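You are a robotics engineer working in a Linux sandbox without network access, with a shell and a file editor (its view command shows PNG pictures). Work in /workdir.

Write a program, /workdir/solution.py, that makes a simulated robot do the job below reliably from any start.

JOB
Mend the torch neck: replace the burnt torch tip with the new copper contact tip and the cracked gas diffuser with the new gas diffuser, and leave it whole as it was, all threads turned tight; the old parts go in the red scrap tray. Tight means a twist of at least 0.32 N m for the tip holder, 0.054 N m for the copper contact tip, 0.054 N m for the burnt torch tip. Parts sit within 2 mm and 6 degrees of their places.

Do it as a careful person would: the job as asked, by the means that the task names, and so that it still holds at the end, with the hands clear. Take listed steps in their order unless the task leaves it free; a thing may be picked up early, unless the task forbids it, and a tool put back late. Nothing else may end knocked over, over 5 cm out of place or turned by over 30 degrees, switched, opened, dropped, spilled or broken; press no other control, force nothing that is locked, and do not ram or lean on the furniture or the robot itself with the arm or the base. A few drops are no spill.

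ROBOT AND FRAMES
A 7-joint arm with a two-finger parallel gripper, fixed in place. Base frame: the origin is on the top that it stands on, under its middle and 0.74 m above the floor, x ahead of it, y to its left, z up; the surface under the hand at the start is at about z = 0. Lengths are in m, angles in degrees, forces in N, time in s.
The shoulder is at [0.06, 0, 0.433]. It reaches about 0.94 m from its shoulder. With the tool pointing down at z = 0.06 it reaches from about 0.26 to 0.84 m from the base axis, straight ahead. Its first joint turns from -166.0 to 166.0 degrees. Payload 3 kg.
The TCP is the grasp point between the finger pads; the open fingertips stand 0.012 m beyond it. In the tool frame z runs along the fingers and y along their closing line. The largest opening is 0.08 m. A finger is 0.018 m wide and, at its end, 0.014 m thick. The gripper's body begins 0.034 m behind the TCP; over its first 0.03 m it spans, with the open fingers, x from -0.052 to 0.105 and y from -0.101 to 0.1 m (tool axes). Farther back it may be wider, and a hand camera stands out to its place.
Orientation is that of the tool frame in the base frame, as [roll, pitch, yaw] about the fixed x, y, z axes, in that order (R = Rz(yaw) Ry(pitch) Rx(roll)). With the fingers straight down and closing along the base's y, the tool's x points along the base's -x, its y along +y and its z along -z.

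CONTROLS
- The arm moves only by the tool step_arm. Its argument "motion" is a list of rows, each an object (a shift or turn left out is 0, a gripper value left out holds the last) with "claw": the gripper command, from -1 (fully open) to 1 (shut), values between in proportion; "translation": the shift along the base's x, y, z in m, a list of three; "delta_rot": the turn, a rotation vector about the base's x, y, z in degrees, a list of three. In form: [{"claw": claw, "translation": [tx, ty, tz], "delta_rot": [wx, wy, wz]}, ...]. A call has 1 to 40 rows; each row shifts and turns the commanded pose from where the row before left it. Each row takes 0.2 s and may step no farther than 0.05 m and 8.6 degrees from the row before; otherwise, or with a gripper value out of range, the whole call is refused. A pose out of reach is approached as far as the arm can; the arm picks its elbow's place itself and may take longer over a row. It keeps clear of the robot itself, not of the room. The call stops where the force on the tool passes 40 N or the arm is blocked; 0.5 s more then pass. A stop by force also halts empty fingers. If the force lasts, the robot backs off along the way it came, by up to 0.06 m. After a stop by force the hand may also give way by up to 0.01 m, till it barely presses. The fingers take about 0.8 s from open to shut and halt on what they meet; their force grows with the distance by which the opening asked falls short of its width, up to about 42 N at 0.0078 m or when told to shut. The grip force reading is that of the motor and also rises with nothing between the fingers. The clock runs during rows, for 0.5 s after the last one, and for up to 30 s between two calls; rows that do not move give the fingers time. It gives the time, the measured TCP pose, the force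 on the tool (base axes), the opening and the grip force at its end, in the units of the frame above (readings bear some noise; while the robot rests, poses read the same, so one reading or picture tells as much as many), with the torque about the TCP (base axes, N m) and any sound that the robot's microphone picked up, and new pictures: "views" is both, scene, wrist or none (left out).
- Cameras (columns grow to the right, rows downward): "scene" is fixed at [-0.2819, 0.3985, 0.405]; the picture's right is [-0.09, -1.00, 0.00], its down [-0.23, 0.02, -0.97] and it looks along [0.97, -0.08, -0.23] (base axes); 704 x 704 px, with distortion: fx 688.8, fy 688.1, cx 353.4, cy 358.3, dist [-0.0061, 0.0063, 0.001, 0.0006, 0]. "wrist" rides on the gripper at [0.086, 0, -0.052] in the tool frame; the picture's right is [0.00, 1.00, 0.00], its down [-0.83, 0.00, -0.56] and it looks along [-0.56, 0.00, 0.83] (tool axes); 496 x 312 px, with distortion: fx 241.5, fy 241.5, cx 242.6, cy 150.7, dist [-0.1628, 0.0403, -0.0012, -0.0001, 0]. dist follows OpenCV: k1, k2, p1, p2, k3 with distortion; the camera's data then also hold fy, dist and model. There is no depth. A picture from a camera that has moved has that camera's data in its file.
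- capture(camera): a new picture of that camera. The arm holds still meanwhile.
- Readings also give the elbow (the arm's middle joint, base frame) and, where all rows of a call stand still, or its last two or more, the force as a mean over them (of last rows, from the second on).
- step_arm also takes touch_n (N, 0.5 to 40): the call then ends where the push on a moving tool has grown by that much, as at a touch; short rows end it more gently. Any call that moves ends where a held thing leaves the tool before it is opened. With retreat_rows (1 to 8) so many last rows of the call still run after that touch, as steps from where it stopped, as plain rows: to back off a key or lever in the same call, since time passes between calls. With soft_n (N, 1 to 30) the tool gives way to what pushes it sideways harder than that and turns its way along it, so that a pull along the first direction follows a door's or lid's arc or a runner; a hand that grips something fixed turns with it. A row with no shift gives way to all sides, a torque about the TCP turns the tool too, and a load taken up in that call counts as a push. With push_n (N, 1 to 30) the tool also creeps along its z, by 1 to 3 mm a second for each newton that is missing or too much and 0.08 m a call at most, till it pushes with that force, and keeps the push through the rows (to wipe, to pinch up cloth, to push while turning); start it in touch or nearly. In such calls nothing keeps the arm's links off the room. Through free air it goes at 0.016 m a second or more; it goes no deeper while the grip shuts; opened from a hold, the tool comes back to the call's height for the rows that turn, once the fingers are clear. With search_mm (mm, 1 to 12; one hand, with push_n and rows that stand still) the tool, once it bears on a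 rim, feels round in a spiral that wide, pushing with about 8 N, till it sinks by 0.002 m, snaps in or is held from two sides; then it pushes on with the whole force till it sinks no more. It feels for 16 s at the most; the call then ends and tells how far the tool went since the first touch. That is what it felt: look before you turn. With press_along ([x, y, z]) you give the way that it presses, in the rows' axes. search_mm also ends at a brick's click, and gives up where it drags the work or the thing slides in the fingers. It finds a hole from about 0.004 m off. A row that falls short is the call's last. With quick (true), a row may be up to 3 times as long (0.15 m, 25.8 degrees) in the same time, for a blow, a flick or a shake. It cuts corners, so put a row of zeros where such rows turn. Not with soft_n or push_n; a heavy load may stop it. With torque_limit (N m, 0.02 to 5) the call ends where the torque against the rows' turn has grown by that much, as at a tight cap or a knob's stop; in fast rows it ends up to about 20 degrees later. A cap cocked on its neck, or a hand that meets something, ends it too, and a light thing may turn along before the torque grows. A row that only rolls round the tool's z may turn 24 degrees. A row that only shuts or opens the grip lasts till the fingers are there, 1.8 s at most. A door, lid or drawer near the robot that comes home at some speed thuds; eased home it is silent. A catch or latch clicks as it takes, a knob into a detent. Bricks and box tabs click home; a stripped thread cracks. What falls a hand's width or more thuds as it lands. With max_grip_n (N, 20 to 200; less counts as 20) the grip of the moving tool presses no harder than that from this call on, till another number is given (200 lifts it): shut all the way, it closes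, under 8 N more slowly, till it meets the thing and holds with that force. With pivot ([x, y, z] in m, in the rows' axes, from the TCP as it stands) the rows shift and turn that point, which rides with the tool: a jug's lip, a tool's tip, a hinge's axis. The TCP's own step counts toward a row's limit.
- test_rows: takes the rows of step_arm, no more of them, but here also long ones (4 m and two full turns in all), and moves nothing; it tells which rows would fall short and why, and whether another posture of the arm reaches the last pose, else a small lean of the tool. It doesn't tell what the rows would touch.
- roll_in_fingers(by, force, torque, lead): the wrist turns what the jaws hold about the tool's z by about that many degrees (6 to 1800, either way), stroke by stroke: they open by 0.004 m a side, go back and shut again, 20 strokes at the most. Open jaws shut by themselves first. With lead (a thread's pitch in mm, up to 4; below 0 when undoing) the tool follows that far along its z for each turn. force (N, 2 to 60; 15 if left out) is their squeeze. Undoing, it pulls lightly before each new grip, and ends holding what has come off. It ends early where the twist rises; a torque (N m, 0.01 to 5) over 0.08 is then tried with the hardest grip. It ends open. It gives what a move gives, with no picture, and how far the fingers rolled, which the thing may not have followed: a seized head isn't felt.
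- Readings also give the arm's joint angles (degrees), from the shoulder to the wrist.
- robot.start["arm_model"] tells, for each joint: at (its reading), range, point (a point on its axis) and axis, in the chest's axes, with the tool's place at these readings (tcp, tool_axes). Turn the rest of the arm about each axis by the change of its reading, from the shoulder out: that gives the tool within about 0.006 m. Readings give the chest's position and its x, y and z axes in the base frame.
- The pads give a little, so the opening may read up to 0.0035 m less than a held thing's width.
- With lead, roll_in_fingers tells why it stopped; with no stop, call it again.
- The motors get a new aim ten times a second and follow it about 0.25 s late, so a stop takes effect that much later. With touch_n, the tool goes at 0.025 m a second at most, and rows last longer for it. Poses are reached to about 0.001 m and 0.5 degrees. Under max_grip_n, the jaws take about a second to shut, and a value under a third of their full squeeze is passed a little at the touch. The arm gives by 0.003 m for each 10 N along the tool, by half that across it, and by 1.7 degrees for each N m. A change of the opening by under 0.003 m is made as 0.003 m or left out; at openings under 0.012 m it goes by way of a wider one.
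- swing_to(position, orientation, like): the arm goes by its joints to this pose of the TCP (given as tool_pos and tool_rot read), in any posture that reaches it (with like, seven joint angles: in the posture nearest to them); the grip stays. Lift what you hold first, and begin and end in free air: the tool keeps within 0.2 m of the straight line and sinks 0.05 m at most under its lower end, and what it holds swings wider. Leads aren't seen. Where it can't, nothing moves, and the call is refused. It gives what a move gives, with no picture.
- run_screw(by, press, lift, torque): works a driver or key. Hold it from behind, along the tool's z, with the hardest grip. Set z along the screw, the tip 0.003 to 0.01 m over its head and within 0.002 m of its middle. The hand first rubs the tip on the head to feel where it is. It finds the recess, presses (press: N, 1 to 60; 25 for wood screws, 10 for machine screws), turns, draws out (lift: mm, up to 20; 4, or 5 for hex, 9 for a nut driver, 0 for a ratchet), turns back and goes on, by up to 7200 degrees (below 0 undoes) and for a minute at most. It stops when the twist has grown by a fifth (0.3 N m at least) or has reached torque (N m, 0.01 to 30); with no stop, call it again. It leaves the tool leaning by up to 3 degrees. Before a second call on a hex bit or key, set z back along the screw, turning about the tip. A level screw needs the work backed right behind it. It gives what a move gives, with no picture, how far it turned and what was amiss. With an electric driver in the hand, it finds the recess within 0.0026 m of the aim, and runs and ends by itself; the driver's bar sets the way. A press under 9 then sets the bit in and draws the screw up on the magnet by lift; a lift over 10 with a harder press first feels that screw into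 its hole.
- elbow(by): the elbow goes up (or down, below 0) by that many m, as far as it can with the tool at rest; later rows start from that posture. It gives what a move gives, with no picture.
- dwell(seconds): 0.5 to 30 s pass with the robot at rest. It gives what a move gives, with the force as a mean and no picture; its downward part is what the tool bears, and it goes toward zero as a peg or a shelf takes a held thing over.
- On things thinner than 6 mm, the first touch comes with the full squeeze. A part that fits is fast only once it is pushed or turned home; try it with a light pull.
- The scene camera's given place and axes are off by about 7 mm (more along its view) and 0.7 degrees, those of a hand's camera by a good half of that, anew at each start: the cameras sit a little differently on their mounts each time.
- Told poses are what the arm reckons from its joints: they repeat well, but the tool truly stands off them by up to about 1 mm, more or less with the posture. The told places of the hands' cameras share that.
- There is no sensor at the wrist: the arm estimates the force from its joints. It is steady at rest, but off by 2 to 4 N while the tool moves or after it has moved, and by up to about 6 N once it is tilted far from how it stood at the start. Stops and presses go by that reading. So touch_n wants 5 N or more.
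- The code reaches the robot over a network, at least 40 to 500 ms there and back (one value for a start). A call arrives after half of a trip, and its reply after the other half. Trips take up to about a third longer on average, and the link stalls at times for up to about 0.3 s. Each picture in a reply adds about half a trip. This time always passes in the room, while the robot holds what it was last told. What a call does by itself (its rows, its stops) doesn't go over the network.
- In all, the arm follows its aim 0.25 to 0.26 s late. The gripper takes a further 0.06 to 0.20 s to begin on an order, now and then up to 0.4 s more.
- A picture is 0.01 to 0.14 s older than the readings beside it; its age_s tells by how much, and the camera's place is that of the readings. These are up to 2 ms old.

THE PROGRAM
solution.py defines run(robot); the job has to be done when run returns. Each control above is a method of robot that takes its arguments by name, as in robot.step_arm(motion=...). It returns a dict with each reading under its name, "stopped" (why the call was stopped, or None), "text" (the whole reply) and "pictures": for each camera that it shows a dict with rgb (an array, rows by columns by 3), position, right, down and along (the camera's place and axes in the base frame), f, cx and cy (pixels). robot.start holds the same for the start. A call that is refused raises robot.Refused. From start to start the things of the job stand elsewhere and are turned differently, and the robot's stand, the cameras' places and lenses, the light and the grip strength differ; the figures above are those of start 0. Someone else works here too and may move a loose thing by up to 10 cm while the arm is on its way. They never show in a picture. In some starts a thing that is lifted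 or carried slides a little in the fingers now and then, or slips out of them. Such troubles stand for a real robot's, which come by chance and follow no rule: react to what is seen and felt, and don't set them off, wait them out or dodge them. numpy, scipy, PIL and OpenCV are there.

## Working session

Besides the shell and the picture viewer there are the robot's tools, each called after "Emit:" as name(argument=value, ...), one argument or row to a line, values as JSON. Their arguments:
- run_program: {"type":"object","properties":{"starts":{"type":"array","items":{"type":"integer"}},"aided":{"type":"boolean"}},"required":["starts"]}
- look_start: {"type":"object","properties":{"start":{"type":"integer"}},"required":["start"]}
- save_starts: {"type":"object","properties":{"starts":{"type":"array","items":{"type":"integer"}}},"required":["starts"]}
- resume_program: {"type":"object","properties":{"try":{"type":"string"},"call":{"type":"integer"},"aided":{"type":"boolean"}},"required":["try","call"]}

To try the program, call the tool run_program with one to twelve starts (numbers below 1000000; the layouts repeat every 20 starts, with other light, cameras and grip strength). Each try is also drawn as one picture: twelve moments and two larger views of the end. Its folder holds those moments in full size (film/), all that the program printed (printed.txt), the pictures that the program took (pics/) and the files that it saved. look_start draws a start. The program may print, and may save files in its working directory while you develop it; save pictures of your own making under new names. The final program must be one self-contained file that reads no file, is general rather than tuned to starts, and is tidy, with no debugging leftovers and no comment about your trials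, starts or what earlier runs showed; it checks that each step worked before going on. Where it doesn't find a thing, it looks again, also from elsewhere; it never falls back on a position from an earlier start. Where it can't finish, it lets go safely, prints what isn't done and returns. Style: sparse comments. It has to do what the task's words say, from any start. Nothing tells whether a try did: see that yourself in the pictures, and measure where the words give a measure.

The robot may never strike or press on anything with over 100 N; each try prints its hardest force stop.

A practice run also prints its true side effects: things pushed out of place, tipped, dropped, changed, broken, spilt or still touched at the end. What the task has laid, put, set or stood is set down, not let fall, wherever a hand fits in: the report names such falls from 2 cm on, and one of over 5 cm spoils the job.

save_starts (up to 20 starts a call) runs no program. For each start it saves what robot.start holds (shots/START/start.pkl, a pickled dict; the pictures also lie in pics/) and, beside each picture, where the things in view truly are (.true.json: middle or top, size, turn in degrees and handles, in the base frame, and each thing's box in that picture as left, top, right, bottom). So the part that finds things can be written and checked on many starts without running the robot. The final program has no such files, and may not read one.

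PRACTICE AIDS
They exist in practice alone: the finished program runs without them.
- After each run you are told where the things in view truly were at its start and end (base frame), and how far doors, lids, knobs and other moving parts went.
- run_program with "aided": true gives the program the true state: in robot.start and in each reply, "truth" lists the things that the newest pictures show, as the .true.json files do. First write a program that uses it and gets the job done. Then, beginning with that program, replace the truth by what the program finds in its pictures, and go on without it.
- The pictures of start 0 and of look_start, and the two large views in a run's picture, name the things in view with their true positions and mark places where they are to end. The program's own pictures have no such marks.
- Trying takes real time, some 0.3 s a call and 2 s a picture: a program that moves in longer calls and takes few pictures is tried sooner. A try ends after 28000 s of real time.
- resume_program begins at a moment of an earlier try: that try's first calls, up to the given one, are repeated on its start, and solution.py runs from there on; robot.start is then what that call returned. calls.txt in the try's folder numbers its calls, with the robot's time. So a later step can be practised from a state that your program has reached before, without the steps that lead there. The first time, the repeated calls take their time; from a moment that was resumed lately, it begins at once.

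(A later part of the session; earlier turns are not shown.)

```bash
cd /workdir && cat src/a_geom.py src/b_arm.py
```

```text
"""Mend the torch neck: swap the contact tip and the gas diffuser, then press the nozzle back on."""
import functools
import itertools

import cv2
import numpy as np
from scipy.optimize import least_squares
from scipy.spatial.transform import Rotation

UP = np.array([0.0, 0.0, 1.0])
FINGER_END = 0.012


class Failed(Exception):
    """A step could not be done."""


    """A step did not work and has to be begun anew."""


class Blocked(Again):
    """The arm did not get where it was sent."""


class Dropped(Again):
    """The held part left the fingers."""


# ---------------------------------------------------------------- geometry

def norm(v):
    return np.linalg.norm(v, axis=-1)


def unit(v):
    return np.asarray(v, float) / norm(v)[..., None]


def turn(vector):
    return Rotation.from_rotvec(vector, degrees=True).as_matrix()


def turn_between(a, b):
    return Rotation.from_matrix(b @ np.swapaxes(a, -1, -2)).as_rotvec(degrees=True)


def heading(angle):
    a = np.radians(angle)
    return np.stack([np.cos(a), np.sin(a), 0 * a], -1)


def bearing(v):
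    return np.degrees(np.arctan2(v[..., 1], v[..., 0]))


def wrap(angle):
    return (angle + 180) % 360 - 180


def at_height(p, z):
    return np.array([p[0], p[1], z])


def grid(*axes):
    return np.array(list(itertools.product(*axes)), float)


def axes_along(z):
    """A frame whose third axis is z."""
    x = unit(np.cross(UP if abs(z[2]) < 0.9 else [0, 1, 0], z))
    return np.column_stack([x, np.cross(z, x), z])


def tool_axes(yaw, pitch=0.0, roll=0.0):
    """Fingers down with the camera's side toward yaw; pitch raises the camera's side."""
    return turn(yaw * UP) @ turn([180, 0, 0]) @ turn([0, pitch, 0]) @ turn([roll, 0, 0])


def yaw_and_lean(axes):
    side = np.cross(-UP, axes[:, 2])
    lean = side / max(norm(side), 1e-9) * np.degrees(np.arctan2(norm(side), -axes[2, 2]))
    return np.array([bearing((turn(-lean) @ axes)[:, 0]), lean[0], lean[1]])


def from_yaw_and_lean(values):
    values = np.atleast_2d(values)
    lean = np.column_stack([values[:, 1:], np.zeros(len(values))])
    return turn(lean) @ turn(values[:, :1] * UP) @ turn([180, 0, 0])


class Solid:
    """A box (three half sizes) or a cylinder along its third axis (radius, half length)."""

    def __init__(self, centre, half, axes=np.eye(3)):
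        self.centre, self.half, self.axes = np.array(centre, float), np.array(half, float), axes
        if len(half) == 3:
            corners = grid(*[(-1, 1)] * 3) * self.half
        else:
            corners = np.vstack([1.04 * half[0] * heading(np.arange(0, 360, 30)) + end * half[1] * UP for end in (-1, 1)])
        self.corners = self.centre + corners @ axes.T
        self.low, self.high = self.corners.min(0), self.corners.max(0)

    def distance(self, points):
        local = np.abs((points - self.centre) @ self.axes)
        if len(self.half) == 2:
            local = np.stack([np.hypot(local[..., 0], local[..., 1]), local[..., 2]], -1)
        out = local - self.half
        return norm(np.maximum(out, 0)) + np.minimum(out.max(-1), 0)


def post(place, radius, bottom, top):
    return Solid(at_height(place, (bottom + top) / 2), (radius, (top - bottom) / 2))


def clearance(balls, solids, far=0.03):
    """For each set of balls (x, y, z, radius), the least gap to the solids, capped at far."""
    gaps = np.full(balls.shape[:-1], far)
    lowest = balls[..., 2] - balls[..., 3] - far
    for solid in solids:
        near = lowest < solid.high[2]
        some = balls[near]
        reach = some[:, 3:] + far
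        close = ((some[:, :2] > solid.low[:2] - reach) & (some[:, :2] < solid.high[:2] + reach)).all(1)
        near[near] = close
        gaps[near] = np.minimum(gaps[near], solid.distance(some[close, :3]) - some[close, 3])
    return gaps.min(-1)


def carried(balls, places, axes):
    """Balls given in the tool's frame, at each of the tool's poses."""
    centres = places[:, None] + balls[:, :3] @ np.swapaxes(axes, 1, 2)
    return np.concatenate([centres, np.broadcast_to(balls[:, 3:], centres.shape[:2] + (1,))], 2)


def finger_balls(opening):
    slices = [(0.012, 0, 0.014), (0.006, 0, 0.014), (0, 0, 0.014), (-0.008, 0, 0.016),
              (-0.016, 0.002, 0.021), (-0.025, 0.004, 0.027)]
    return np.array([(x, side * (opening / 2 + y), z, 0) for z, inner, outer in slices for side in (-1, 1)
                     for x in np.linspace(-0.009, 0.009, 4) for y in np.linspace(inner, outer, 3)])


def fingers_at(places, axes, openings):
    shut = finger_balls(0.0001)
    balls = carried(shut, places, axes)
    balls[..., :3] += np.sign(shut[:, 1:2]) * (axes[:, :, 1] * np.reshape(openings, (-1, 1)) / 2)[:, None]
    return balls


def hand_balls():
    span = np.linspace(-0.091, 0.091, 19)
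    body = [(side * x, y, z, 0.01) for side in (-1, 1) for y in span
            for x, z in ((0.003, -0.044), (0.011, -0.044), (0.014, -0.058), (0.018, -0.074), (0.022, -0.09))]
    box = grid((-0.034, -0.046), (-0.024, -0.012, 0, 0.012, 0.024), (-0.051, -0.065, -0.08, -0.095), (0.007,))
    camera = grid((-0.01, 0, 0.01), (-0.01, 0, 0.01), (-0.022, -0.013, -0.004), (0.008,))
    camera[:, :3] = camera[:, :3] @ turn([0, -34, 0]).T + [0.086, 0, -0.052]
    bracket = np.linspace([0.035, 0, -0.1, 0.012], [0.085, 0, -0.07, 0.012], 6)
    wrist = [(0, 0, -0.125, 0.05), (0, 0, -0.17, 0.058), (0, 0, -0.21, 0.062), (0, 0, -0.235, 0.055),
             (0, 0.065, -0.125, 0.032), (0, -0.065, -0.125, 0.032)]
    return np.vstack([body, box, camera, bracket, wrist])


HAND = hand_balls()
FOREARM = np.array([(0, -0.01, 0.056), (0, 0.045, 0.062), (0, 0.085, 0.052), (0.05, 0.085, 0.045), (0.1, 0.08, 0.045),
                    (0.14, 0.07, 0.045), (0.18, 0.05, 0.056), (0.22, 0, 0.062), (0.29, 0, 0.062)])
BENCH = Solid((0, 0, -0.5), (3, 3, 0.5))
PEDESTAL = Solid((-0.065, 0, 0.05), (0.235, 0.23, 0.055))


class Kinematics:
    def __init__(self, start):
        model = start["arm_model"]
        chest, origin = np.array(start["chest axes"], float).T, np.array(start["chest position"], float)
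        self.rest = np.array(model["at"], float)
        self.low, self.high = np.array(model["range"], float).T
        self.points = np.array(model["point"]) @ chest.T + origin
        self.axes = unit(np.array(model["axis"]) @ chest.T)
        self.tcp = chest @ model["tcp"] + origin
        self.tool = Rotation.from_matrix(chest @ np.array(model["tool_axes"]).T).as_matrix()
        self.skew = np.cross(np.eye(3), self.axes[:, None])

    def forward(self, joints):
        angles = np.radians(joints - self.rest)[..., None, None]
        turns = np.eye(3) + np.sin(angles) * self.skew + (1 - np.cos(angles)) * (self.skew @ self.skew)
        frame, shift = np.tile(np.eye(3), (len(joints), 1, 1)), np.zeros((len(joints), 3))
        points, axes = np.empty((2, len(joints), 7, 3))
        for i in range(7):
            points[:, i], axes[:, i] = frame @ self.points[i] + shift, frame @ self.axes[i]
            frame = frame @ turns[:, i]
            shift = points[:, i] - frame @ self.points[i]
        return frame @ self.tcp + shift, frame @ self.tool, points, axes

    def solve(self, places, axes, joints, rounds):
        """Least-motion inverse kinematics; also tells the degrees left to the nearest joint limit."""
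        for _ in range(rounds):
            tcp, tool, points, hinges = self.forward(joints)
            error = np.hstack([places - tcp, 0.3 * np.radians(turn_between(tool, axes))])
            rates = np.concatenate([np.cross(hinges, tcp[:, None] - points), 0.3 * hinges], 2)
            square = np.swapaxes(rates, 1, 2) @ rates + 1e-5 * np.eye(6)
            step = np.degrees(rates @ np.linalg.solve(square, error[..., None]))[..., 0]
            joints = joints + step * np.minimum(1, 15 / (np.abs(step).max(1, keepdims=True) + 1e-9))
        return joints, np.where(norm(error) < 0.002, self.room(joints), -np.inf)

    def room(self, joints):
        return np.minimum(np.minimum(joints - self.low, self.high - joints).min(-1), joints[..., 3] - 33)

    def posture(self, places, axes):
        """The plain elbow-up posture for each pose."""
        way = bearing(places - self.points[0])
        seeds = np.tile([0.0, 30, 0, 125, 0, 25, 0], (len(places), 1))
        seeds[:, 0] = way
        middle = (self.low[6] + self.high[6]) / 2
        yaws = np.array([yaw_and_lean(a)[0] for a in axes])
        seeds[:, 6] = middle + wrap(way - yaws + 180 - middle)
        return self.solve(places, axes, seeds, 20)

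    def link_balls(self, joints):
        _, _, points, axes = self.forward(joints)
        back, side, radius = FOREARM.T[..., None]
        centres = points[:, None, 4] - back * axes[:, None, 4] + side * axes[:, None, 5]
        return np.concatenate([centres, np.broadcast_to(radius, centres.shape[:2] + (1,))], 2)

# ---------------------------------------------------------------- motion

HIGH = 0.36


class Arm:
    def __init__(self, robot):
        self.robot = robot
        self.model = Kinematics(robot.start)
        self.solids = {"bench": [BENCH], "pedestal": [PEDESTAL]}
        self.claw = -1.0
        self.load = np.zeros((0, 4))
        self.read(robot.start, 1.0)

    def read(self, reply, trust):
        """Takes a reply in; trust is how far the commanded pose is taken to be the measured one."""
        self.reply = reply
        self.place = np.array(reply["tool_pos"], float)
        self.axes = Rotation.from_euler("xyz", reply["tool_rot"], degrees=True).as_matrix()
        self.joints = np.array(reply["joint angles"], float)
        self.force = np.array(reply.get("mean force", reply["wrist_force"]), float)
        self.width = reply["width"]
        if trust == 1 or reply["stopped"]:
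            self.aim, self.aim_axes = self.place, self.axes
        else:
            self.aim = self.aim + trust * (self.place - self.aim)
            self.aim_axes = turn(trust * turn_between(self.aim_axes, self.axes)) @ self.aim_axes
        if self.holding and (self.width < 0.003 or "left the tool" in (reply["stopped"] or "")):
            self.load = np.zeros((0, 4))
            raise Dropped
        return reply

    @property
    def holding(self):
        return len(self.load) > 0

    def obstacles(self, ignore=()):
        return [solid for name, group in self.solids.items() if name not in ignore for solid in group]

    def send(self, places, axes, trust=0.4, **options):
        """Passes through the poses, a row for each; returns why it stopped, if it did."""
        for first in range(0, len(places), 40):
            rows = []
            for place, frame in zip(places[first:first + 40], axes[first:first + 40]):
                rows.append({"claw": self.claw, "translation": (place - self.aim).tolist(),
                             "delta_rot": turn_between(self.aim_axes, frame).tolist()})
                self.aim, self.aim_axes = place, frame
            if self.read(self.robot.step_arm(motion=rows, **options), trust)["stopped"]:
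                return self.reply["stopped"]
        return None

    def stay(self, rows=3, **options):
        return self.send([self.aim] * rows, [self.aim_axes] * rows, trust=0, **options)

    def line(self, place, axes=None, step=0.01, **options):
        swing = np.zeros(3) if axes is None else turn_between(self.aim_axes, axes)
        count = int(max(1, np.ceil(norm(place - self.aim) / step - 1e-6), np.ceil(norm(swing) / 6)))
        share = np.arange(1, count + 1)[:, None] / count
        return self.send(self.aim + share * (place - self.aim), turn(share * swing) @ self.aim_axes, **options)

    def move(self, place, axes=None, step=0.01):
        for _ in range(3):
            if self.line(place, axes, step):
                break
            if norm(self.place - place) < 0.004:
                return
            self.aim, self.aim_axes = self.place, self.axes
        raise Blocked(f"the hand did not get where it was sent ({self.reply['stopped'] or 'it fell short'})")

    def settle(self, place, axes, within):
        for _ in range(4):
            if norm(self.place - place) < within and norm(turn_between(self.axes, axes)) < 0.7:
                break
            self.line(self.aim + 0.7 * (place - self.place),
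                      turn(0.5 * turn_between(self.axes, axes)) @ self.aim_axes, trust=0)
        self.aim, self.aim_axes = self.place, self.axes

    def press(self, force, rows=8, **options):
        self.stay(rows, push_n=force, press_along=[0, 0, -1], **options)
        self.aim, self.aim_axes = self.place, self.axes
        return self.reply["text"]

    def open_to(self, opening):
        self.load = np.zeros((0, 4))
        self.claw = float(np.clip(1 - opening / 0.04, -1, 1))
        self.stay(2)

    def shut(self, force):
        self.claw = 1.0
        self.stay(4, max_grip_n=force)
        return self.width

    def gaps(self, places, axes, joints):
        balls = carried(np.vstack([HAND, finger_balls(self.width), self.load]), places, axes)
        return clearance(np.concatenate([balls, self.model.link_balls(joints)], 1), self.obstacles())

    def ease(self, places, axes):
        """For each pose, the room left in the joints (degrees) and the gap round the arm and the hand's body."""
        joints, room = self.model.posture(places, axes)
        balls = np.concatenate([carried(HAND, places, axes), self.model.link_balls(joints)], 1)
        return room, clearance(balls, self.obstacles())

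    def paths(self, place, axes):
        """Ways to a pose, the low and short ones first."""
        begin, end = yaw_and_lean(self.aim_axes), yaw_and_lean(axes)
        spin = wrap(end[0] - begin[0])
        stride = 0.016 if self.holding else 0.04
        top = max(self.aim[2], place[2])
        middle = (self.aim + place) / 2
        aside = np.cross(UP, heading(bearing(place - self.aim)))
        bends = [0 * UP, 0.1 * aside, -0.1 * aside]
        for level, bend, way in itertools.product(
                [None, top, top + 0.012] + [z for z in (0.09, 0.13, 0.17, 0.24, 0.32, 0.4) if z > top + 0.02],
                bends, (spin, spin - 360 * np.sign(spin))):
            end[0] = begin[0] + way
            if level is None:
                corners = [(self.aim, 0), (middle + bend, 0.5), (place, 1)]
            else:
                corners = [(self.aim, 0), (at_height(self.aim, level), 0), (at_height(middle + bend, level), 0.5),
                           (at_height(place, level), 1), (place, 1)]
            states = []
            for (p, u), (q, v) in zip(corners, corners[1:]):
                count = int(np.ceil(max(norm(q - p) / stride, (v - u) * (abs(way) + norm((end - begin)[1:])) / 8)))
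                states += list(np.linspace([*p, *(begin + u * (end - begin))],
                                           [*q, *(begin + v * (end - begin))], count + 1)[1:])
            yield np.array(states or [[*place, *end]])

    def route(self, place, axes, then=()):
        """A clear way to the pose, after which the places in then are within reach too; or None."""
        paths = sorted(self.paths(place, axes), key=len)
        rows = len(paths[-1])
        states = np.array([np.vstack([p, np.tile(p[-1], (rows - len(p), 1))]) for p in paths])
        joints, good = np.tile(self.joints, (len(paths), 1)), np.ones(len(paths), bool)
        least, twist = min(2, self.model.room(self.joints) - 1), max(75, abs(self.joints[2]) + 5)
        track = [joints]
        for state in np.swapaxes(states, 0, 1):
            joints, room = self.model.solve(state[:, :3], from_yaw_and_lean(state[:, 3:]), joints, 3)
            good &= (room > least) & (np.abs(joints[:, 2]) < twist)
            track.append(joints)
            if not good.any():
                return None
        for later_place in then:
            joints, room = self.model.solve(later_place, axes, joints, 8)
            good &= room > 2
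        best, most = None, -np.inf
        for i in np.flatnonzero(good):
            places, frames = paths[i][:, :3], from_yaw_and_lean(paths[i][:, 3:])
            way = np.array(track)[:len(places) + 1, i]
            halves = np.vstack([[(self.aim + places[0]) / 2], (places[1:] + places[:-1]) / 2])
            before = np.vstack([[self.aim_axes], frames[:-1]])
            between = turn(turn_between(before, frames) / 2) @ before
            checked = np.vstack([[self.aim], halves, places])
            gaps = self.gaps(checked, np.vstack([[self.aim_axes], between, frames]),
                             np.vstack([way[:1], (way[1:] + way[:-1]) / 2, way[1:]]))
            if gaps[-1] < 0.002 or gaps.min() < min(0.008, gaps[0], gaps[-1]) - 0.001:
                continue
            wanted = np.minimum(gaps[0] + 0.15 * norm(checked - self.aim), gaps[-1] + 0.15 * norm(checked - place))
            slack = (gaps - np.minimum(wanted - 0.001, 0.016)).min()
            if slack > most:
                best, most = (places, frames), slack
            if slack >= 0:
                break
        return best if most > -0.01 else None

    def swing(self, place, axes):
        """Goes by the joints to the plain posture at a pose high over the bench."""
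        joints, room = self.model.posture(place[None], axes[None])
        if room[0] < 3 or min(self.place[2], place[2]) < HIGH - 0.01 or self.ease(place[None], axes[None])[1][0] < 0.02:
            return False
        try:
            self.read(self.robot.swing_to(position=place.tolist(), like=joints[0].tolist(),
                                          orientation=Rotation.from_matrix(axes).as_euler("xyz", degrees=True).tolist()), 1)
        except self.robot.Refused:
            return False
        return norm(self.place - place) < 0.01

    def untwist(self):
        """Rises and takes the plain posture, in the middle of the joints' ranges."""
        way = bearing(self.place)
        for place in (at_height(self.place, HIGH), at_height(0.5 * heading(way), HIGH)):
            if self.travel(place, self.axes) or self.travel(place, tool_axes(yaw_and_lean(self.axes)[0])):
                return self.swing(at_height(0.55 * heading(way), HIGH), tool_axes(way + 150))
        return False

    def travel(self, place, axes, then=()):
        way = self.route(place, axes, then)
        if way is None:
            return False
        if self.send(*way):
            raise Blocked(f"the arm was held up on its way ({self.reply['stopped']})")
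        if norm(self.place - place) > 0.006:
            self.aim, self.aim_axes = self.place, self.axes
            return False
        return True

    def go(self, place, axes, then=()):
        """Travels to the pose by a clear way; False if there is none."""
        if not self.travel(place, axes, then):
            return self.swing(place, axes)
        if abs(self.joints[2]) > 18 and self.axes[2, 2] < -0.7 and self.ease(place[None], axes[None])[0][0] > 3:
            self.read(self.robot.elbow(by=0.1), 1)
        return True

    def go_first(self, poses, above=0.0):
        """Travels to above the first of the poses that there is a way to, and gives it; None if there is none."""
        for untwisted in (False, True):
            for place, axes in poses:
                if self.go(place + above * UP, axes, [place]):
                    return place, axes
            if untwisted or not poses or not self.untwist():
                return None
```

```bash
cd /workdir && cat src/c_see.py src/d_hand.py src/e_find.py
```

```text
# ---------------------------------------------------------------- pictures

def undistort(pixels, lens):
    fx, fy, cx, cy, *dist = lens
    return cv2.undistortPointsIter(np.array(pixels, float).reshape(-1, 1, 2), np.array([[fx, 0, cx], [0, fy, cy], [0, 0, 1]]),
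                                   np.array(dist), None, None, (3, 30, 1e-6))[:, 0] * fx


@functools.lru_cache
def pixel_rays(shape, lens):
    pixels = np.dstack(np.mgrid[:shape[0], :shape[1]][::-1])
    return undistort(pixels, lens).reshape(pixels.shape).astype(np.float32)


class View:
    """A picture with its camera; fix holds the mount's error as a turn and a shift."""

    def __init__(self, picture, fix=np.zeros(6), hand=None):
        self.scale = np.array([picture["f"], picture.get("fy", picture["f"])])
        self.middle = np.array([picture["cx"], picture["cy"]])
        self.dist = np.array(picture.get("dist", np.zeros(5)), float)
        self.lens = (*self.scale, *self.middle, *self.dist)
        self.told_axes = Rotation.from_matrix(
            np.column_stack([picture["right"], picture["down"], picture["along"]])).as_matrix()
        self.told_place = np.array(picture["position"], float)
        self.hand = hand
        self.correct(fix)

        rgb = cv2.GaussianBlur(np.asarray(picture["rgb"], np.float32), (0, 0), 0.6) + 6
        ratios = np.log(rgb / rgb[..., 1:2])
        bench = (np.abs(ratios[..., 0] + 0.15) < 0.12) & (np.abs(ratios[..., 2] + 0.07) < 0.15) & (rgb[..., 1] > 55)
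        tone = np.median(rgb[bench], 0) if bench.mean() > 0.03 else np.array([120, 132, 121])
        rgb = rgb / tone.astype(np.float32)
        self.shape = rgb.shape[:2]
        self.warm, self.blue = np.log(rgb[..., 0] / rgb[..., 1]), np.log(rgb[..., 2] / rgb[..., 1])
        self.light, self.red = rgb.mean(2), np.ascontiguousarray(rgb[..., 0])
        self.tan = cv2.GaussianBlur(self.warm - 0.5 * self.blue, (0, 0), 1.1)
        self.copper = 0.9 * rgb[..., 0] - 1.3 * rgb[..., 1] + 0.4 * rgb[..., 2]

    def correct(self, fix):
        self.axes = self.told_axes @ turn(fix[:3])
        self.place = self.told_place + self.told_axes @ fix[3:]

    def flat(self, points):
        """Where points would show without distortion, in pixels from the middle."""
        local = (points - self.place) @ self.axes
        return local[..., :2] / np.maximum(local[..., 2:], 0.005) * self.scale[0]

    def pixels(self, points):
        x, y = np.moveaxis(self.flat(points) / self.scale[0], -1, 0)
        k1, k2, p1, p2, k3 = self.dist
        r = np.minimum(x * x + y * y, 3)
        gain = 1 + r * (k1 + r * (k2 + r * k3))
        return np.stack([x * gain + 2 * p1 * x * y + p2 * (r + 2 * x * x),
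                         y * gain + 2 * p2 * x * y + p1 * (r + 2 * y * y)], -1) * self.scale + self.middle

    def straight(self, pixels):
        return undistort(pixels, self.lens)

    def on_plane(self, flat, point, normal=UP):
        rays = np.column_stack([flat / self.scale[0], np.ones(len(flat))]) @ self.axes.T
        return self.place + rays * ((point - self.place) @ normal / (rays @ normal))[:, None]

    def pixel_size(self, point):
        return norm(point - self.place) / self.scale[0]

    def sample(self, image, points, outside=np.nan):
        where = np.clip(self.pixels(points), -9, 9999).astype(np.float32)
        return cv2.remap(image.astype(np.float32), where.reshape(-1, where.shape[-2], 2), None, cv2.INTER_LINEAR,
                         borderMode=cv2.BORDER_CONSTANT, borderValue=outside).reshape(where.shape[:-1])

    def cover(self, groups, grow=0):
        """The pixels that the convex hulls of these groups of points take up."""
        mask = np.zeros((1000, 1000), np.uint8)
        for points in groups:
            depth = (points - self.place) @ self.axes[:, 2] - 0.01
            front, back = points[depth > 0], points[depth <= 0]
            share = depth[depth > 0, None] / (depth[depth > 0, None] - depth[depth <= 0])
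            cuts = front[:, None] + share[..., None] * (back - front[:, None])
            if len(front):
                flat = self.flat(np.vstack([front, cuts.reshape(-1, 3)])) + 500
                cv2.fillConvexPoly(mask, cv2.convexHull(np.round(flat).astype(np.int32)), 1)
        return widen(cv2.remap(mask, pixel_rays(self.shape, self.lens) + 500, None, cv2.INTER_NEAREST), grow)

    def fingers(self, grow=5):
        if self.hand is None:
            return np.zeros(self.shape, bool)
        place, axes, opening = self.hand
        points = finger_balls(opening)[:, :3]
        halves = [points[(side * points[:, 1] >= 0) & zone] for side in (-1, 1)
                  for zone in (points[:, 2] > -0.01, points[:, 2] < -0.005)]
        halves += [np.vstack([h, h[h[:, 2] < -0.02] - [0, 0, 0.02]]) for h in halves[1::2]]
        return self.cover([place + h @ axes.T for h in halves], grow)

    def colour(self, name):
        warm, blue, light = self.warm, self.blue, self.light
        if name == "yellow":
            return (blue < -1.2) & (warm > 0.1) & (warm < 0.6)
        if name == "red":
            return (warm > 0.9) & (blue > -0.25)
        if name == "blue":
            return (warm < -0.15) & (blue > 0.35)
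        if name == "copper":
            return ((warm > 0.38) | (self.copper > 0.3)) & (blue < -0.3 * warm) & (blue > -1.1)
        if name == "paper":
            return (warm > 0.05) & (warm < 0.26) & (blue > -0.22) & (light > 0.4)
        return (np.abs(warm) < 0.06) & (np.abs(blue) < 0.1) & (light > 0.45)


def widen(mask, by):
    return cv2.dilate(mask.astype(np.uint8), cv2.getStructuringElement(cv2.MORPH_ELLIPSE, (2 * by + 1,) * 2)) > 0


def blobs(mask, least, join=1):
    """The connected patches of a mask, largest first."""
    joined = ~widen(~widen(mask, join), join)
    count, labels, stats, _ = cv2.connectedComponentsWithStats(joined.astype(np.uint8))
    order = sorted(range(1, count), key=lambda i: -stats[i, cv2.CC_STAT_AREA])
    return [labels == i for i in order[:40] if stats[i, cv2.CC_STAT_AREA] >= least]


def outline(view, mask, contrast, hidden):
    """The rim of a mask's largest patch, placed finer than a pixel where contrast falls by half."""
    rims, _ = cv2.findContours(mask.astype(np.uint8), cv2.RETR_EXTERNAL, cv2.CHAIN_APPROX_NONE)
    rim = max(rims, key=cv2.contourArea, default=np.zeros((0, 1, 2), int))[:, 0]
    if len(rim) < 24:
        return None
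    along = np.roll(rim, 2, 0) - np.roll(rim, -2, 0)
    outward = np.column_stack([along[:, 1], -along[:, 0]]) / np.maximum(norm(along), 1)[:, None]
    steps, step = np.linspace(-1.5, 3, 26, retstep=True)
    where = (rim[:, None] + outward[:, None] * steps[:, None]).astype(np.float32)
    profiles = cv2.remap(contrast.astype(np.float32), where, None, cv2.INTER_LINEAR)
    share = (profiles - profiles[:, -1:]) / (profiles[:, :1] - profiles[:, -1:] + 1e-6)
    edge = rim + outward * (steps[0] + step * (np.clip(2 * share - 0.5, 0, 1).sum(1) - 0.5))[:, None]
    shown = ~cv2.remap(hidden.astype(np.uint8), where, None, cv2.INTER_NEAREST, borderValue=1).any(1)
    edge = edge[shown & (profiles[:, 0] > profiles[:, -1])]
    return view.straight(edge[::max(1, len(edge) // 120)]) if len(edge) >= 20 else None


def outside_by(points, shape):
    """How far picture points lie outside the convex hull of shape."""
    hull = shape[cv2.convexHull(shape.astype(np.float32), returnPoints=False)[:, 0]]
    edges = np.roll(hull, -1, 0) - hull
    normals = np.column_stack([edges[:, 1], -edges[:, 0]]) / (norm(edges)[:, None] + 1e-9)
    return (points @ normals.T - (hull * normals).sum(1)).max(1)


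def fit_outline(pieces_of, guess, spread, seen):
    """Moves a body of convex pieces till it shows the rims seen; gives its values and the misfit in pixels."""
    guess, spread = np.array(guess, float), np.array(spread, float)

    def misses(x):
        pieces = pieces_of(guess + x[:-1] * spread)
        return np.concatenate([np.min([outside_by(rim, view.flat(p)) for p in pieces], 0) - 0.5 * x[-1]
                               for view, rim in seen])

    x = np.zeros(len(guess) + 1)
    for loss in ("soft_l1", "cauchy"):
        x = least_squares(lambda x: np.concatenate([2 * misses(x), 0.5 * x]), x, loss=loss, max_nfev=20).x
    return guess + x[:-1] * spread, float(np.sqrt(np.mean(np.minimum(misses(x) ** 2, 1.5 ** 2))))


def rectangle(half_x, half_y, z=0.0, count=6):
    corners = np.array([(-1, -1), (1, -1), (1, 1), (-1, 1)]) * [half_x, half_y]
    rim = np.linspace(corners, np.roll(corners, -1, 0), 2 * count + 1)[1::2].reshape(-1, 2)
    return np.column_stack([rim, np.full(len(rim), z)])


def match(maps, inside, outside, poses, steps, rounds=4):
    """The pose (x, y, yaw) that lays the inside points on high and the outside points on low parts of the maps."""
    points = np.vstack([inside, outside])
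    weights = np.concatenate([np.full(len(inside), 1 / len(inside)), np.full(len(outside), -1 / len(outside))])

    def scores(some):
        placed = points @ np.swapaxes(turn(some[:, 2:] * UP), 1, 2) + (some * [1, 1, 0])[:, None]
        return sum(view.sample(image, placed, 0) for view, image in maps) @ weights / len(maps)

    for level in range(rounds + 1):
        if level:
            poses = np.unique((poses[:, None] + grid(*[(-1, 0, 1)] * 3) * steps / 2 ** level).reshape(-1, 3), axis=0)
        found = np.concatenate([scores(poses[i:i + 4000]) for i in range(0, len(poses), 4000)])
        poses = poses[np.argsort(-found)[:12]]
    return poses[0], found.max()


def find_ring(view, guess, inner, outer, within, normal=UP):
    """The middle of the brightest ring with a dark bore on the plane through guess, and its contrast."""
    step = max(inner / 8, within / 250)
    frame = axes_along(normal)[:, :2]
    half, size = int((within + outer) / step) + 2, int(outer / step) + 1
    offsets = np.moveaxis(np.mgrid[-half:half + 1, -half:half + 1], 0, -1) * step
    patch = view.sample(view.red, guess + offsets @ frame.T, 0)
    radii = norm(offsets[half - size:half + size + 1, half - size:half + size + 1])
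    angles = bearing(offsets[half - size:half + size + 1, half - size:half + size + 1]) % 360 // 60
    ring = (radii > inner + 0.2 * (outer - inner)) & (radii < outer - 0.2 * (outer - inner))
    mean = lambda zone: cv2.filter2D(patch, -1, zone.astype(np.float32) / zone.sum())
    rim, bore = np.min([mean(ring & (angles == k)) for k in range(6)], 0), mean(radii < 0.8 * inner)
    score = np.where(norm(offsets) < within, (rim - bore) / (rim + bore + 0.2), -1)
    best = np.unravel_index(score.argmax(), score.shape)
    return guess + frame @ offsets[best], score[best]


def trace_bore(view, centre, radius, normal=UP):
    """Picture points on the edge of a dark bore, or None where no round edge shows."""
    frame = axes_along(normal)[:, :2]
    ways = heading(np.arange(0, 360, 7.5))[:, :2]
    radii = np.linspace(0.6, 1.35, 46) * radius
    for _ in range(3):
        profiles = view.sample(view.red, centre + (ways @ frame.T)[:, None] * radii[:, None], 0)
        slope = np.gradient(cv2.GaussianBlur(profiles, (9, 1), 1.5), axis=1)
        weights = np.maximum(slope - 0.5 * slope.max(1, keepdims=True), 0) + 1e-9
        edge = ways * (weights @ radii / weights.sum(1))[:, None]
        circle = least_squares(lambda x: (norm(edge - x[:2] * radius) / radius - x[2]) / 0.02, [0, 0, 1], loss="cauchy")
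        kept = np.abs(circle.fun) * 0.02 * radius < max(0.05 * radius, 0.5 * view.pixel_size(centre))
        points = centre + edge[kept] @ frame.T
        centre = centre + frame @ circle.x[:2] * radius
    if kept.mean() < 0.7 or abs(circle.x[2] - 1) > 0.2:
        return None
    return view.flat(points)


def fit_bore(seen, guess, radius, normal=UP, rise=0.0):
    """A bore's middle and the misfit of its traced edges; rise is how unsure its place along the normal is."""
    frame = axes_along(normal)

    def misses(x):
        centre = guess + frame @ [x[0] / 1000, x[1] / 1000, x[2] * rise]
        return np.concatenate([(norm(view.on_plane(edge, centre, normal) - centre) - radius - x[3] / 1000)
                               / view.pixel_size(centre) for view, edge in seen] + [[0.3 * x[2], 0.3 * x[3]]])

    x = least_squares(misses, np.zeros(4), loss="soft_l1", f_scale=0.4).x
    return guess + frame @ [x[0] / 1000, x[1] / 1000, x[2] * rise], np.abs(misses(x)[:-2]).mean()


def fit_mount(seen, centre, radius):
    """The hand camera's error on its mount, and the place of a level bore that it saw from many sides."""
    spread = np.array([0.4, 0.4, 0.4, 0.004, 0.004, 0.004])

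    def misses(x):
        middle = centre + [x[6] / 1000, x[7] / 1000, 0]
        out = []
        for view, edge in seen:
            view.correct(x[:6] * spread)
            out.append((norm(view.on_plane(edge, middle) - middle) - radius - x[8] / 1000) / view.pixel_size(middle))
        return np.concatenate(out + [x[:6]])

    best = least_squares(misses, np.zeros(9), loss="soft_l1")
    misfit = np.abs(misses(best.x)[:-6]).mean()
    return best.x[:6] * spread, centre + [best.x[6] / 1000, best.x[7] / 1000, 0], misfit



# ---------------------------------------------------------------- parts and grasps

PLATE_TOP = 0.008
TIP_SHAPE = [[(-0.019, 0.0024), (-0.0175, 0.0035), (-0.011, 0.0035)],
             [(-0.0115, 0.0046), (-0.01, 0.0057), (0.0096, 0.0057), (0.0175, 0.003), (0.019, 0.0023)]]
DIFFUSER_SHAPE = [[(-0.0095, 0.0105), (0.0095, 0.0105)]]
NOZZLE_SHAPE = [[(-0.039, 0.0135), (0.015, 0.0135), (0.039, 0.0103)]]


class Part:
    """A round part. Its shape is convex pieces of (height, radius), as it stands on the torch; seat is the
    height of its middle there, and hold how far above the middle it is gripped."""

    def __init__(self, name, colour, shape, seat, hold, bore=None):
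        self.name, self.colour, self.shape, self.seat, self.hold, self.bore = name, colour, shape, seat, hold, bore
        self.half, self.radius = np.vstack(shape).max(0)
        self.centre, self.axis = None, UP
        self.symmetric = shape is DIFFUSER_SHAPE
        self.end_known = True

    @property
    def upright(self):
        return abs(self.axis[2]) > 0.9

    def solid(self):
        return Solid(self.centre, (self.radius, self.half), axes_along(self.axis))

    def pieces(self, centre, axis):
        ring = heading(np.arange(0, 360, 15))
        return [centre + np.vstack([radius * ring + height * UP for height, radius in piece]) @ axes_along(axis).T
                for piece in self.shape]

    def fit(self, seen, centre, axis, firm=False):
        """The centre and axis near these that match the rims seen, and the misfit; firm keeps height and slope."""
        across = axes_along(axis)[:, :2]
        spread = (0.005, 0.005, 0, 0.15 * (abs(axis[2]) < 0.9), 0) if firm else (0.01, 0.01, 0.01, 0.5, 0.3)
        x, misfit = fit_outline(lambda x: self.pieces(x[:3], unit(axis + across @ x[3:])), [*centre, 0, 0], spread, seen)
        return x[:3], unit(axis + across @ x[3:]), misfit

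    def skin(self):
        """Points all over the part."""
        rings = [np.linspace(a, b, 1 + int(np.ceil((b[0] - a[0]) / 0.005)))
                 for piece in self.shape for a, b in zip(piece, piece[1:])]
        points = [radius * heading(np.arange(0, 360, 45)) + height * UP for height, radius in np.vstack(rings)]
        return self.centre + np.vstack(points) @ axes_along(self.axis).T

    def grasp_poses(self):
        """Tool poses that close on the part, and how much each is to be avoided."""
        if self.upright:
            yaw, pitch, rise = grid(range(0, 360, 15), (0, -10, 10, -20, 20, 30), (0, 0.002, 0.004, 0.006)).T
            axes = np.array([tool_axes(*angles) for angles in zip(yaw, pitch)])
            return self.centre + np.outer(self.hold + rise, UP), axes, np.abs(pitch) / 10 + 400 * rise
        pitches, depths = (0, -10, 10, -20, 20, -30, 30, 40), (0.002, 0.005, 0.008, 0.0095)
        shifts = np.unique(max(self.half - 0.008, 0) * np.array([0, 0.3, -0.3, 0.65, -0.65, 1, -1]))
        askew, pitch, roll, shift, depth = np.vstack([
            grid((0, 180), pitches, (0, -4, 4, -8, 8), shifts, depths),
            grid([a for a in range(0, 360, 10) if a % 180], pitches, [0], shifts[abs(shifts) < 0.008][::2], depths[2:])]).T
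        axes = np.array([tool_axes(*angles) for angles in zip(bearing(self.axis) + askew, pitch, roll)])
        spots = np.column_stack([-pitch / 7000, 0 * pitch, depth])
        cost = np.abs(pitch) / 20 + np.abs(roll) / 3 + (shift / 0.006) ** 2 + (depth / 0.007) ** 4
        cost += np.interp(np.abs(wrap(2 * askew)) / 2, (0, 10, 60, 90), (0, 1, 5, 2)) + 2 * (askew == 180)
        return self.centre + np.outer(shift, self.axis) - (axes @ spots[..., None])[..., 0], axes, cost


class Grasp:
    """A tool pose at a part, and so how the part lies in the hand."""

    def __init__(self, part, place, axes, opening):
        self.part, self.place, self.axes, self.opening = part, place, axes, opening
        self.offset, self.along = (part.centre - place) @ axes, part.axis @ axes
        self.square = abs(self.along[1]) < 0.1
        self.rise = max(0.025, part.skin()[:, 2].max() + 0.026 - place[2]) * UP

    def balls(self):
        part = self.part
        points = self.offset + (part.skin() - part.centre) @ axes_along(part.axis) @ axes_along(self.along).T
        return np.column_stack([points, np.zeros(len(points))])

    def poses(self, centre, axis, spins, lean=0.0):
        """The tool poses that bring the part to centre and along axis, then spun and leant away from the base."""
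        was = self.axes @ self.along
        side = np.cross(was, axis)
        side = unit(side) if norm(side) > 1e-6 else self.axes[:, 1]
        swing = turn(side * np.degrees(np.arccos(np.clip(was @ axis, -1, 1))))
        axes = turn(lean * unit(np.cross(centre, UP))) @ turn(np.outer(spins, UP)) @ swing @ self.axes
        return centre - axes @ self.offset, axes


def grasps(arm, part, within=()):
    """The clear grasps of a part, the best first; within names the things that it encloses."""
    places, axes, cost = part.grasp_poses()
    skin = part.skin()
    local = (skin - places[:, None]) @ axes
    widths = 2 * np.maximum(np.where(np.abs(local[..., 0]) < 0.014, np.abs(local[..., 1]), 0).max(1), part.radius)
    others = arm.obstacles(ignore=(part.name, "bench", *within))
    shut = clearance(fingers_at(places, axes, 2 * part.radius), others, 0.004)
    openings, squeeze = np.zeros(len(places)), np.full(len(places), np.inf)
    for margin in (0.007, 0.004, 0.0025):
        fingers = fingers_at(places, axes, widths + 2 * margin)
        some = np.flatnonzero((fingers[..., 2].min(1) > min(0, skin[:, 2].min()) + 0.0008) & (shut > 0.0008)
                              & (widths + 2 * margin < 0.08) & (squeeze > 0.008 / margin))
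        gaps = np.min([shut[some]] + [clearance(fingers[some] + [0, 0, rise, 0], others, 0.004) for rise in (0, 0.012)], 0)
        price = np.where(gaps > 0.0008, 0.008 / margin + 500 * (0.004 - gaps), np.inf)
        better = some[price < squeeze[some]]
        openings[better], squeeze[better] = widths[better] + 2 * margin, price[price < squeeze[some]]
    some = np.flatnonzero(squeeze < np.inf)
    if not len(some):
        return []
    room, gaps = arm.ease(places[some], axes[some])
    cost = (cost[some] + squeeze[some] + 12 / np.maximum(room, 1) + 0.015 / np.maximum(gaps, 0.001)
            + np.abs(wrap(bearing(axes[some, :, 0]) - bearing(arm.axes[:, 0]))) / 200)
    clear = (room > 3) & (gaps > 0.003)
    return [Grasp(part, places[i], axes[i], openings[i]) for i in some[clear][np.argsort(cost[clear])]]


def nudges(arm, part, length=0.05):
    """Strokes of the shut fingers (from, to, axes) that push a part toward open bench, the best first."""
    others = arm.obstacles(ignore=(part.name, "bench"))
    skin = part.skin()
    floor = PLATE_TOP if skin[:, 2].min() > 0.005 else 0.0
    ways = [way for way in heading(bearing(part.axis) + np.arange(0, 360, 22.5)) if all(
        clearance(np.column_stack([skin + share * length * way + 0.003 * UP, 0 * skin[:, 0]]), others) > -0.001
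        for share in (0.3, 0.6, 1))]
    trial = np.array([tool_axes(yaw, pitch) for yaw, pitch in grid(range(0, 360, 30), (0, 25))])
    finger_ends = grid(np.linspace(-0.009, 0.009, 7), np.linspace(-0.014, 0.014, 9), (0, 0.004, 0.008, 0.012))

    def openness(way):
        room, gaps = arm.ease(np.tile(at_height(part.centre + length * way, 0.02), (len(trial), 1)), trial)
        return np.clip(np.minimum(room / 500, gaps), -0.06, 0.02).mean()

    def strokes(way, values):
        axes, side = from_yaw_and_lean(values[:, :3]), np.cross(UP, way)
        ends = finger_ends @ np.swapaxes(axes, 1, 2)
        heights = floor + 0.0015 - ends[..., 2].min(1)
        above = ends[..., 2] + heights[:, None] - part.centre[2]
        lowest = np.take_along_axis(ends @ side, above.argmin(1)[:, None], 1)[:, 0]
        rear = skin[skin @ way < (skin @ way).min() + 0.012].mean(0)
        miss = np.hypot(ends @ side + (values[:, 3] - lowest)[:, None], above).min(1)
        front = np.where(above < part.radius + 0.002, ends @ way, -0.02).max(1)
        begins = (np.outer((skin @ way).min() - 0.003 - front, way) + np.outer(heights, UP)
                  + np.outer(rear @ side + values[:, 3] - lowest, side))
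        margins = [0.012 - 4 * miss]
        for shift in (0.015 * UP, 0 * UP, 0.5 * length * way, length * way):
            room, gaps = arm.ease(begins + shift, axes)
            fingers = clearance(fingers_at(begins + shift, axes, 0), others)
            margins += [np.maximum(room, -99) / 1000, gaps, 3 * fingers + 0.001]
        return begins, axes, np.min(margins, 0)

    random = np.random.default_rng(0)
    for way in sorted(ways, key=openness, reverse=True)[:8]:
        values = random.uniform((0, -45, -45, -0.012), (360, 45, 45, 0.012), (500, 4))
        for shrink in (1, 0.6, 0.35, 0.2):
            values = values[np.argsort(-strokes(way, values)[2])[:15]]
            values = np.vstack([values, np.repeat(values, 10, 0) + shrink * random.normal(0, (15, 7, 7, 0.003), (150, 4))])
        begins, axes, margins = strokes(way, values)
        for i in np.argsort(-margins)[[0, 4, 12]]:
            if margins[i] > 0.003:
                yield begins[i], begins[i] + length * way, axes[i]


# ---------------------------------------------------------------- the fixed things

def torch_guesses(view):
    """Places on the bench where the picture shows a copper nozzle over a yellow block, the likeliest first."""
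    places = grid(np.arange(-0.4, 0.9, 0.007), np.arange(-0.9, 0.9, 0.007), [0])
    places = places[(norm(places) > 0.3) & (norm(places) < 0.85)]
    around = heading(np.arange(0, 360, 60))

    def share(colour, radius, heights, where):
        points = np.vstack([radius * around + z * UP for z in heights])
        image = view.colour(colour) & ~view.fingers()
        return np.concatenate([view.sample(image, where[i:i + 9000, None] + points, 0).mean(1)
                               for i in range(0, len(where), 9000)] or [[]])

    score = share("yellow", 0.018, (0.016, 0.032), places)
    places, score = places[score > 0.2], score[score > 0.2]
    score = score * (share("copper", 0.009, (0.08, 0.1, 0.12, 0.13), places)
                     - share("copper", 0.035, (0.09, 0.13), places) - share("yellow", 0.009, (0.09, 0.11), places))
    guesses = []
    for i in np.argsort(-score):
        if score[i] > 0.15 and all(norm(places[i] - other) > 0.08 for other in guesses):
            guesses.append(places[i])
    return guesses[:3]


def signed(view, mask):
    return view, np.where(view.fingers(), 0, 2.0 * mask - 1)


def find_stand(views, torch):
    maps = [signed(view, ~view.colour("bench") | (view.light < 0.6)) for view in views]
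    inside = np.vstack([rectangle(0.06 - d, 0.04 - d, 0.006) for d in (0.002, 0.005)])
    outside = np.vstack([rectangle(0.06 + d, 0.04 + d, 0.004) for d in (0.002, 0.005)])
    pose, _ = match(maps, inside, outside, grid([torch[0]], [torch[1]], range(0, 180, 4)), np.array([0, 0, 4]))
    axes = turn(pose[2] * UP)
    return [Solid(at_height(torch, 0.004), (0.06, 0.04, 0.004), axes),
            Solid(at_height(torch, 0.02), (0.028, 0.019, 0.02), axes)]


def find_box(views, colour, half, torch):
    """A plainly coloured box of these half sizes near the torch, or None."""
    maps = [signed(view, view.colour(colour)) for view in views]
    inside = np.vstack([rectangle(half[0] - d, half[1] - d, half[2]) for d in (0.001, 0.004, 0.01)])
    outside = np.vstack([rectangle(half[0] + d, half[1] + d, half[2]) for d in (0.003, 0.006, 0.012)])
    places = torch * [1, 1, 0] + grid(*[np.arange(-0.36, 0.37, 0.012)] * 2, [0])
    coloured = sum(view.sample(image, places[None] + half[2] * UP, 0)[0] > 0 for view, image in maps) > 0
    if not coloured.any():
        return None
    poses = (places[coloured][:, None] + grid([0], [0], range(0, 180, 15))).reshape(-1, 3)
    pose, score = match(maps, inside, outside, poses, np.array([0.012, 0.012, 15]))
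    return Solid(at_height(pose, half[2]), half, turn(pose[2] * UP)) if score * len(maps) > 0.9 else None


def find_leaflet(views, torch):
    """The leaning leaflet and its prop; nothing if it does not show."""
    lean = turn([-28, 0, 0])
    face = lambda d: (rectangle(0.21 + d, 0.15 + d, 0, 5)[:, [0, 2, 1]] + 0.15 * UP) @ lean.T
    maps = [signed(view, cv2.medianBlur(view.colour("paper").astype(np.uint8), 3)) for view in views]
    poses = torch * [1, 1, 0] + grid(*[np.arange(-0.52, 0.53, 0.04)] * 2, range(0, 360, 12))
    poses = poses[((poses - torch)[:, :2] * heading(poses[:, 2] + 90)[:, :2]).sum(1) > 0]
    pose, score = match(maps, np.vstack([face(-0.005), face(-0.012), face(-0.04)]),
                        np.vstack([face(0.005), face(0.012), face(0.04)]), poses, np.array([0.04, 0.04, 12]), 5)
    axes = turn(pose[2] * UP)
    if score < 0.15:
        return []
    return [Solid(at_height(pose, 0) + axes @ lean @ [0, 0.055, 0.15], (0.215, 0.06, 0.155), axes @ lean),
            Solid(at_height(pose, 0) + axes @ [0, 0.16, 0.1], (0.215, 0.05, 0.1), axes)]
```

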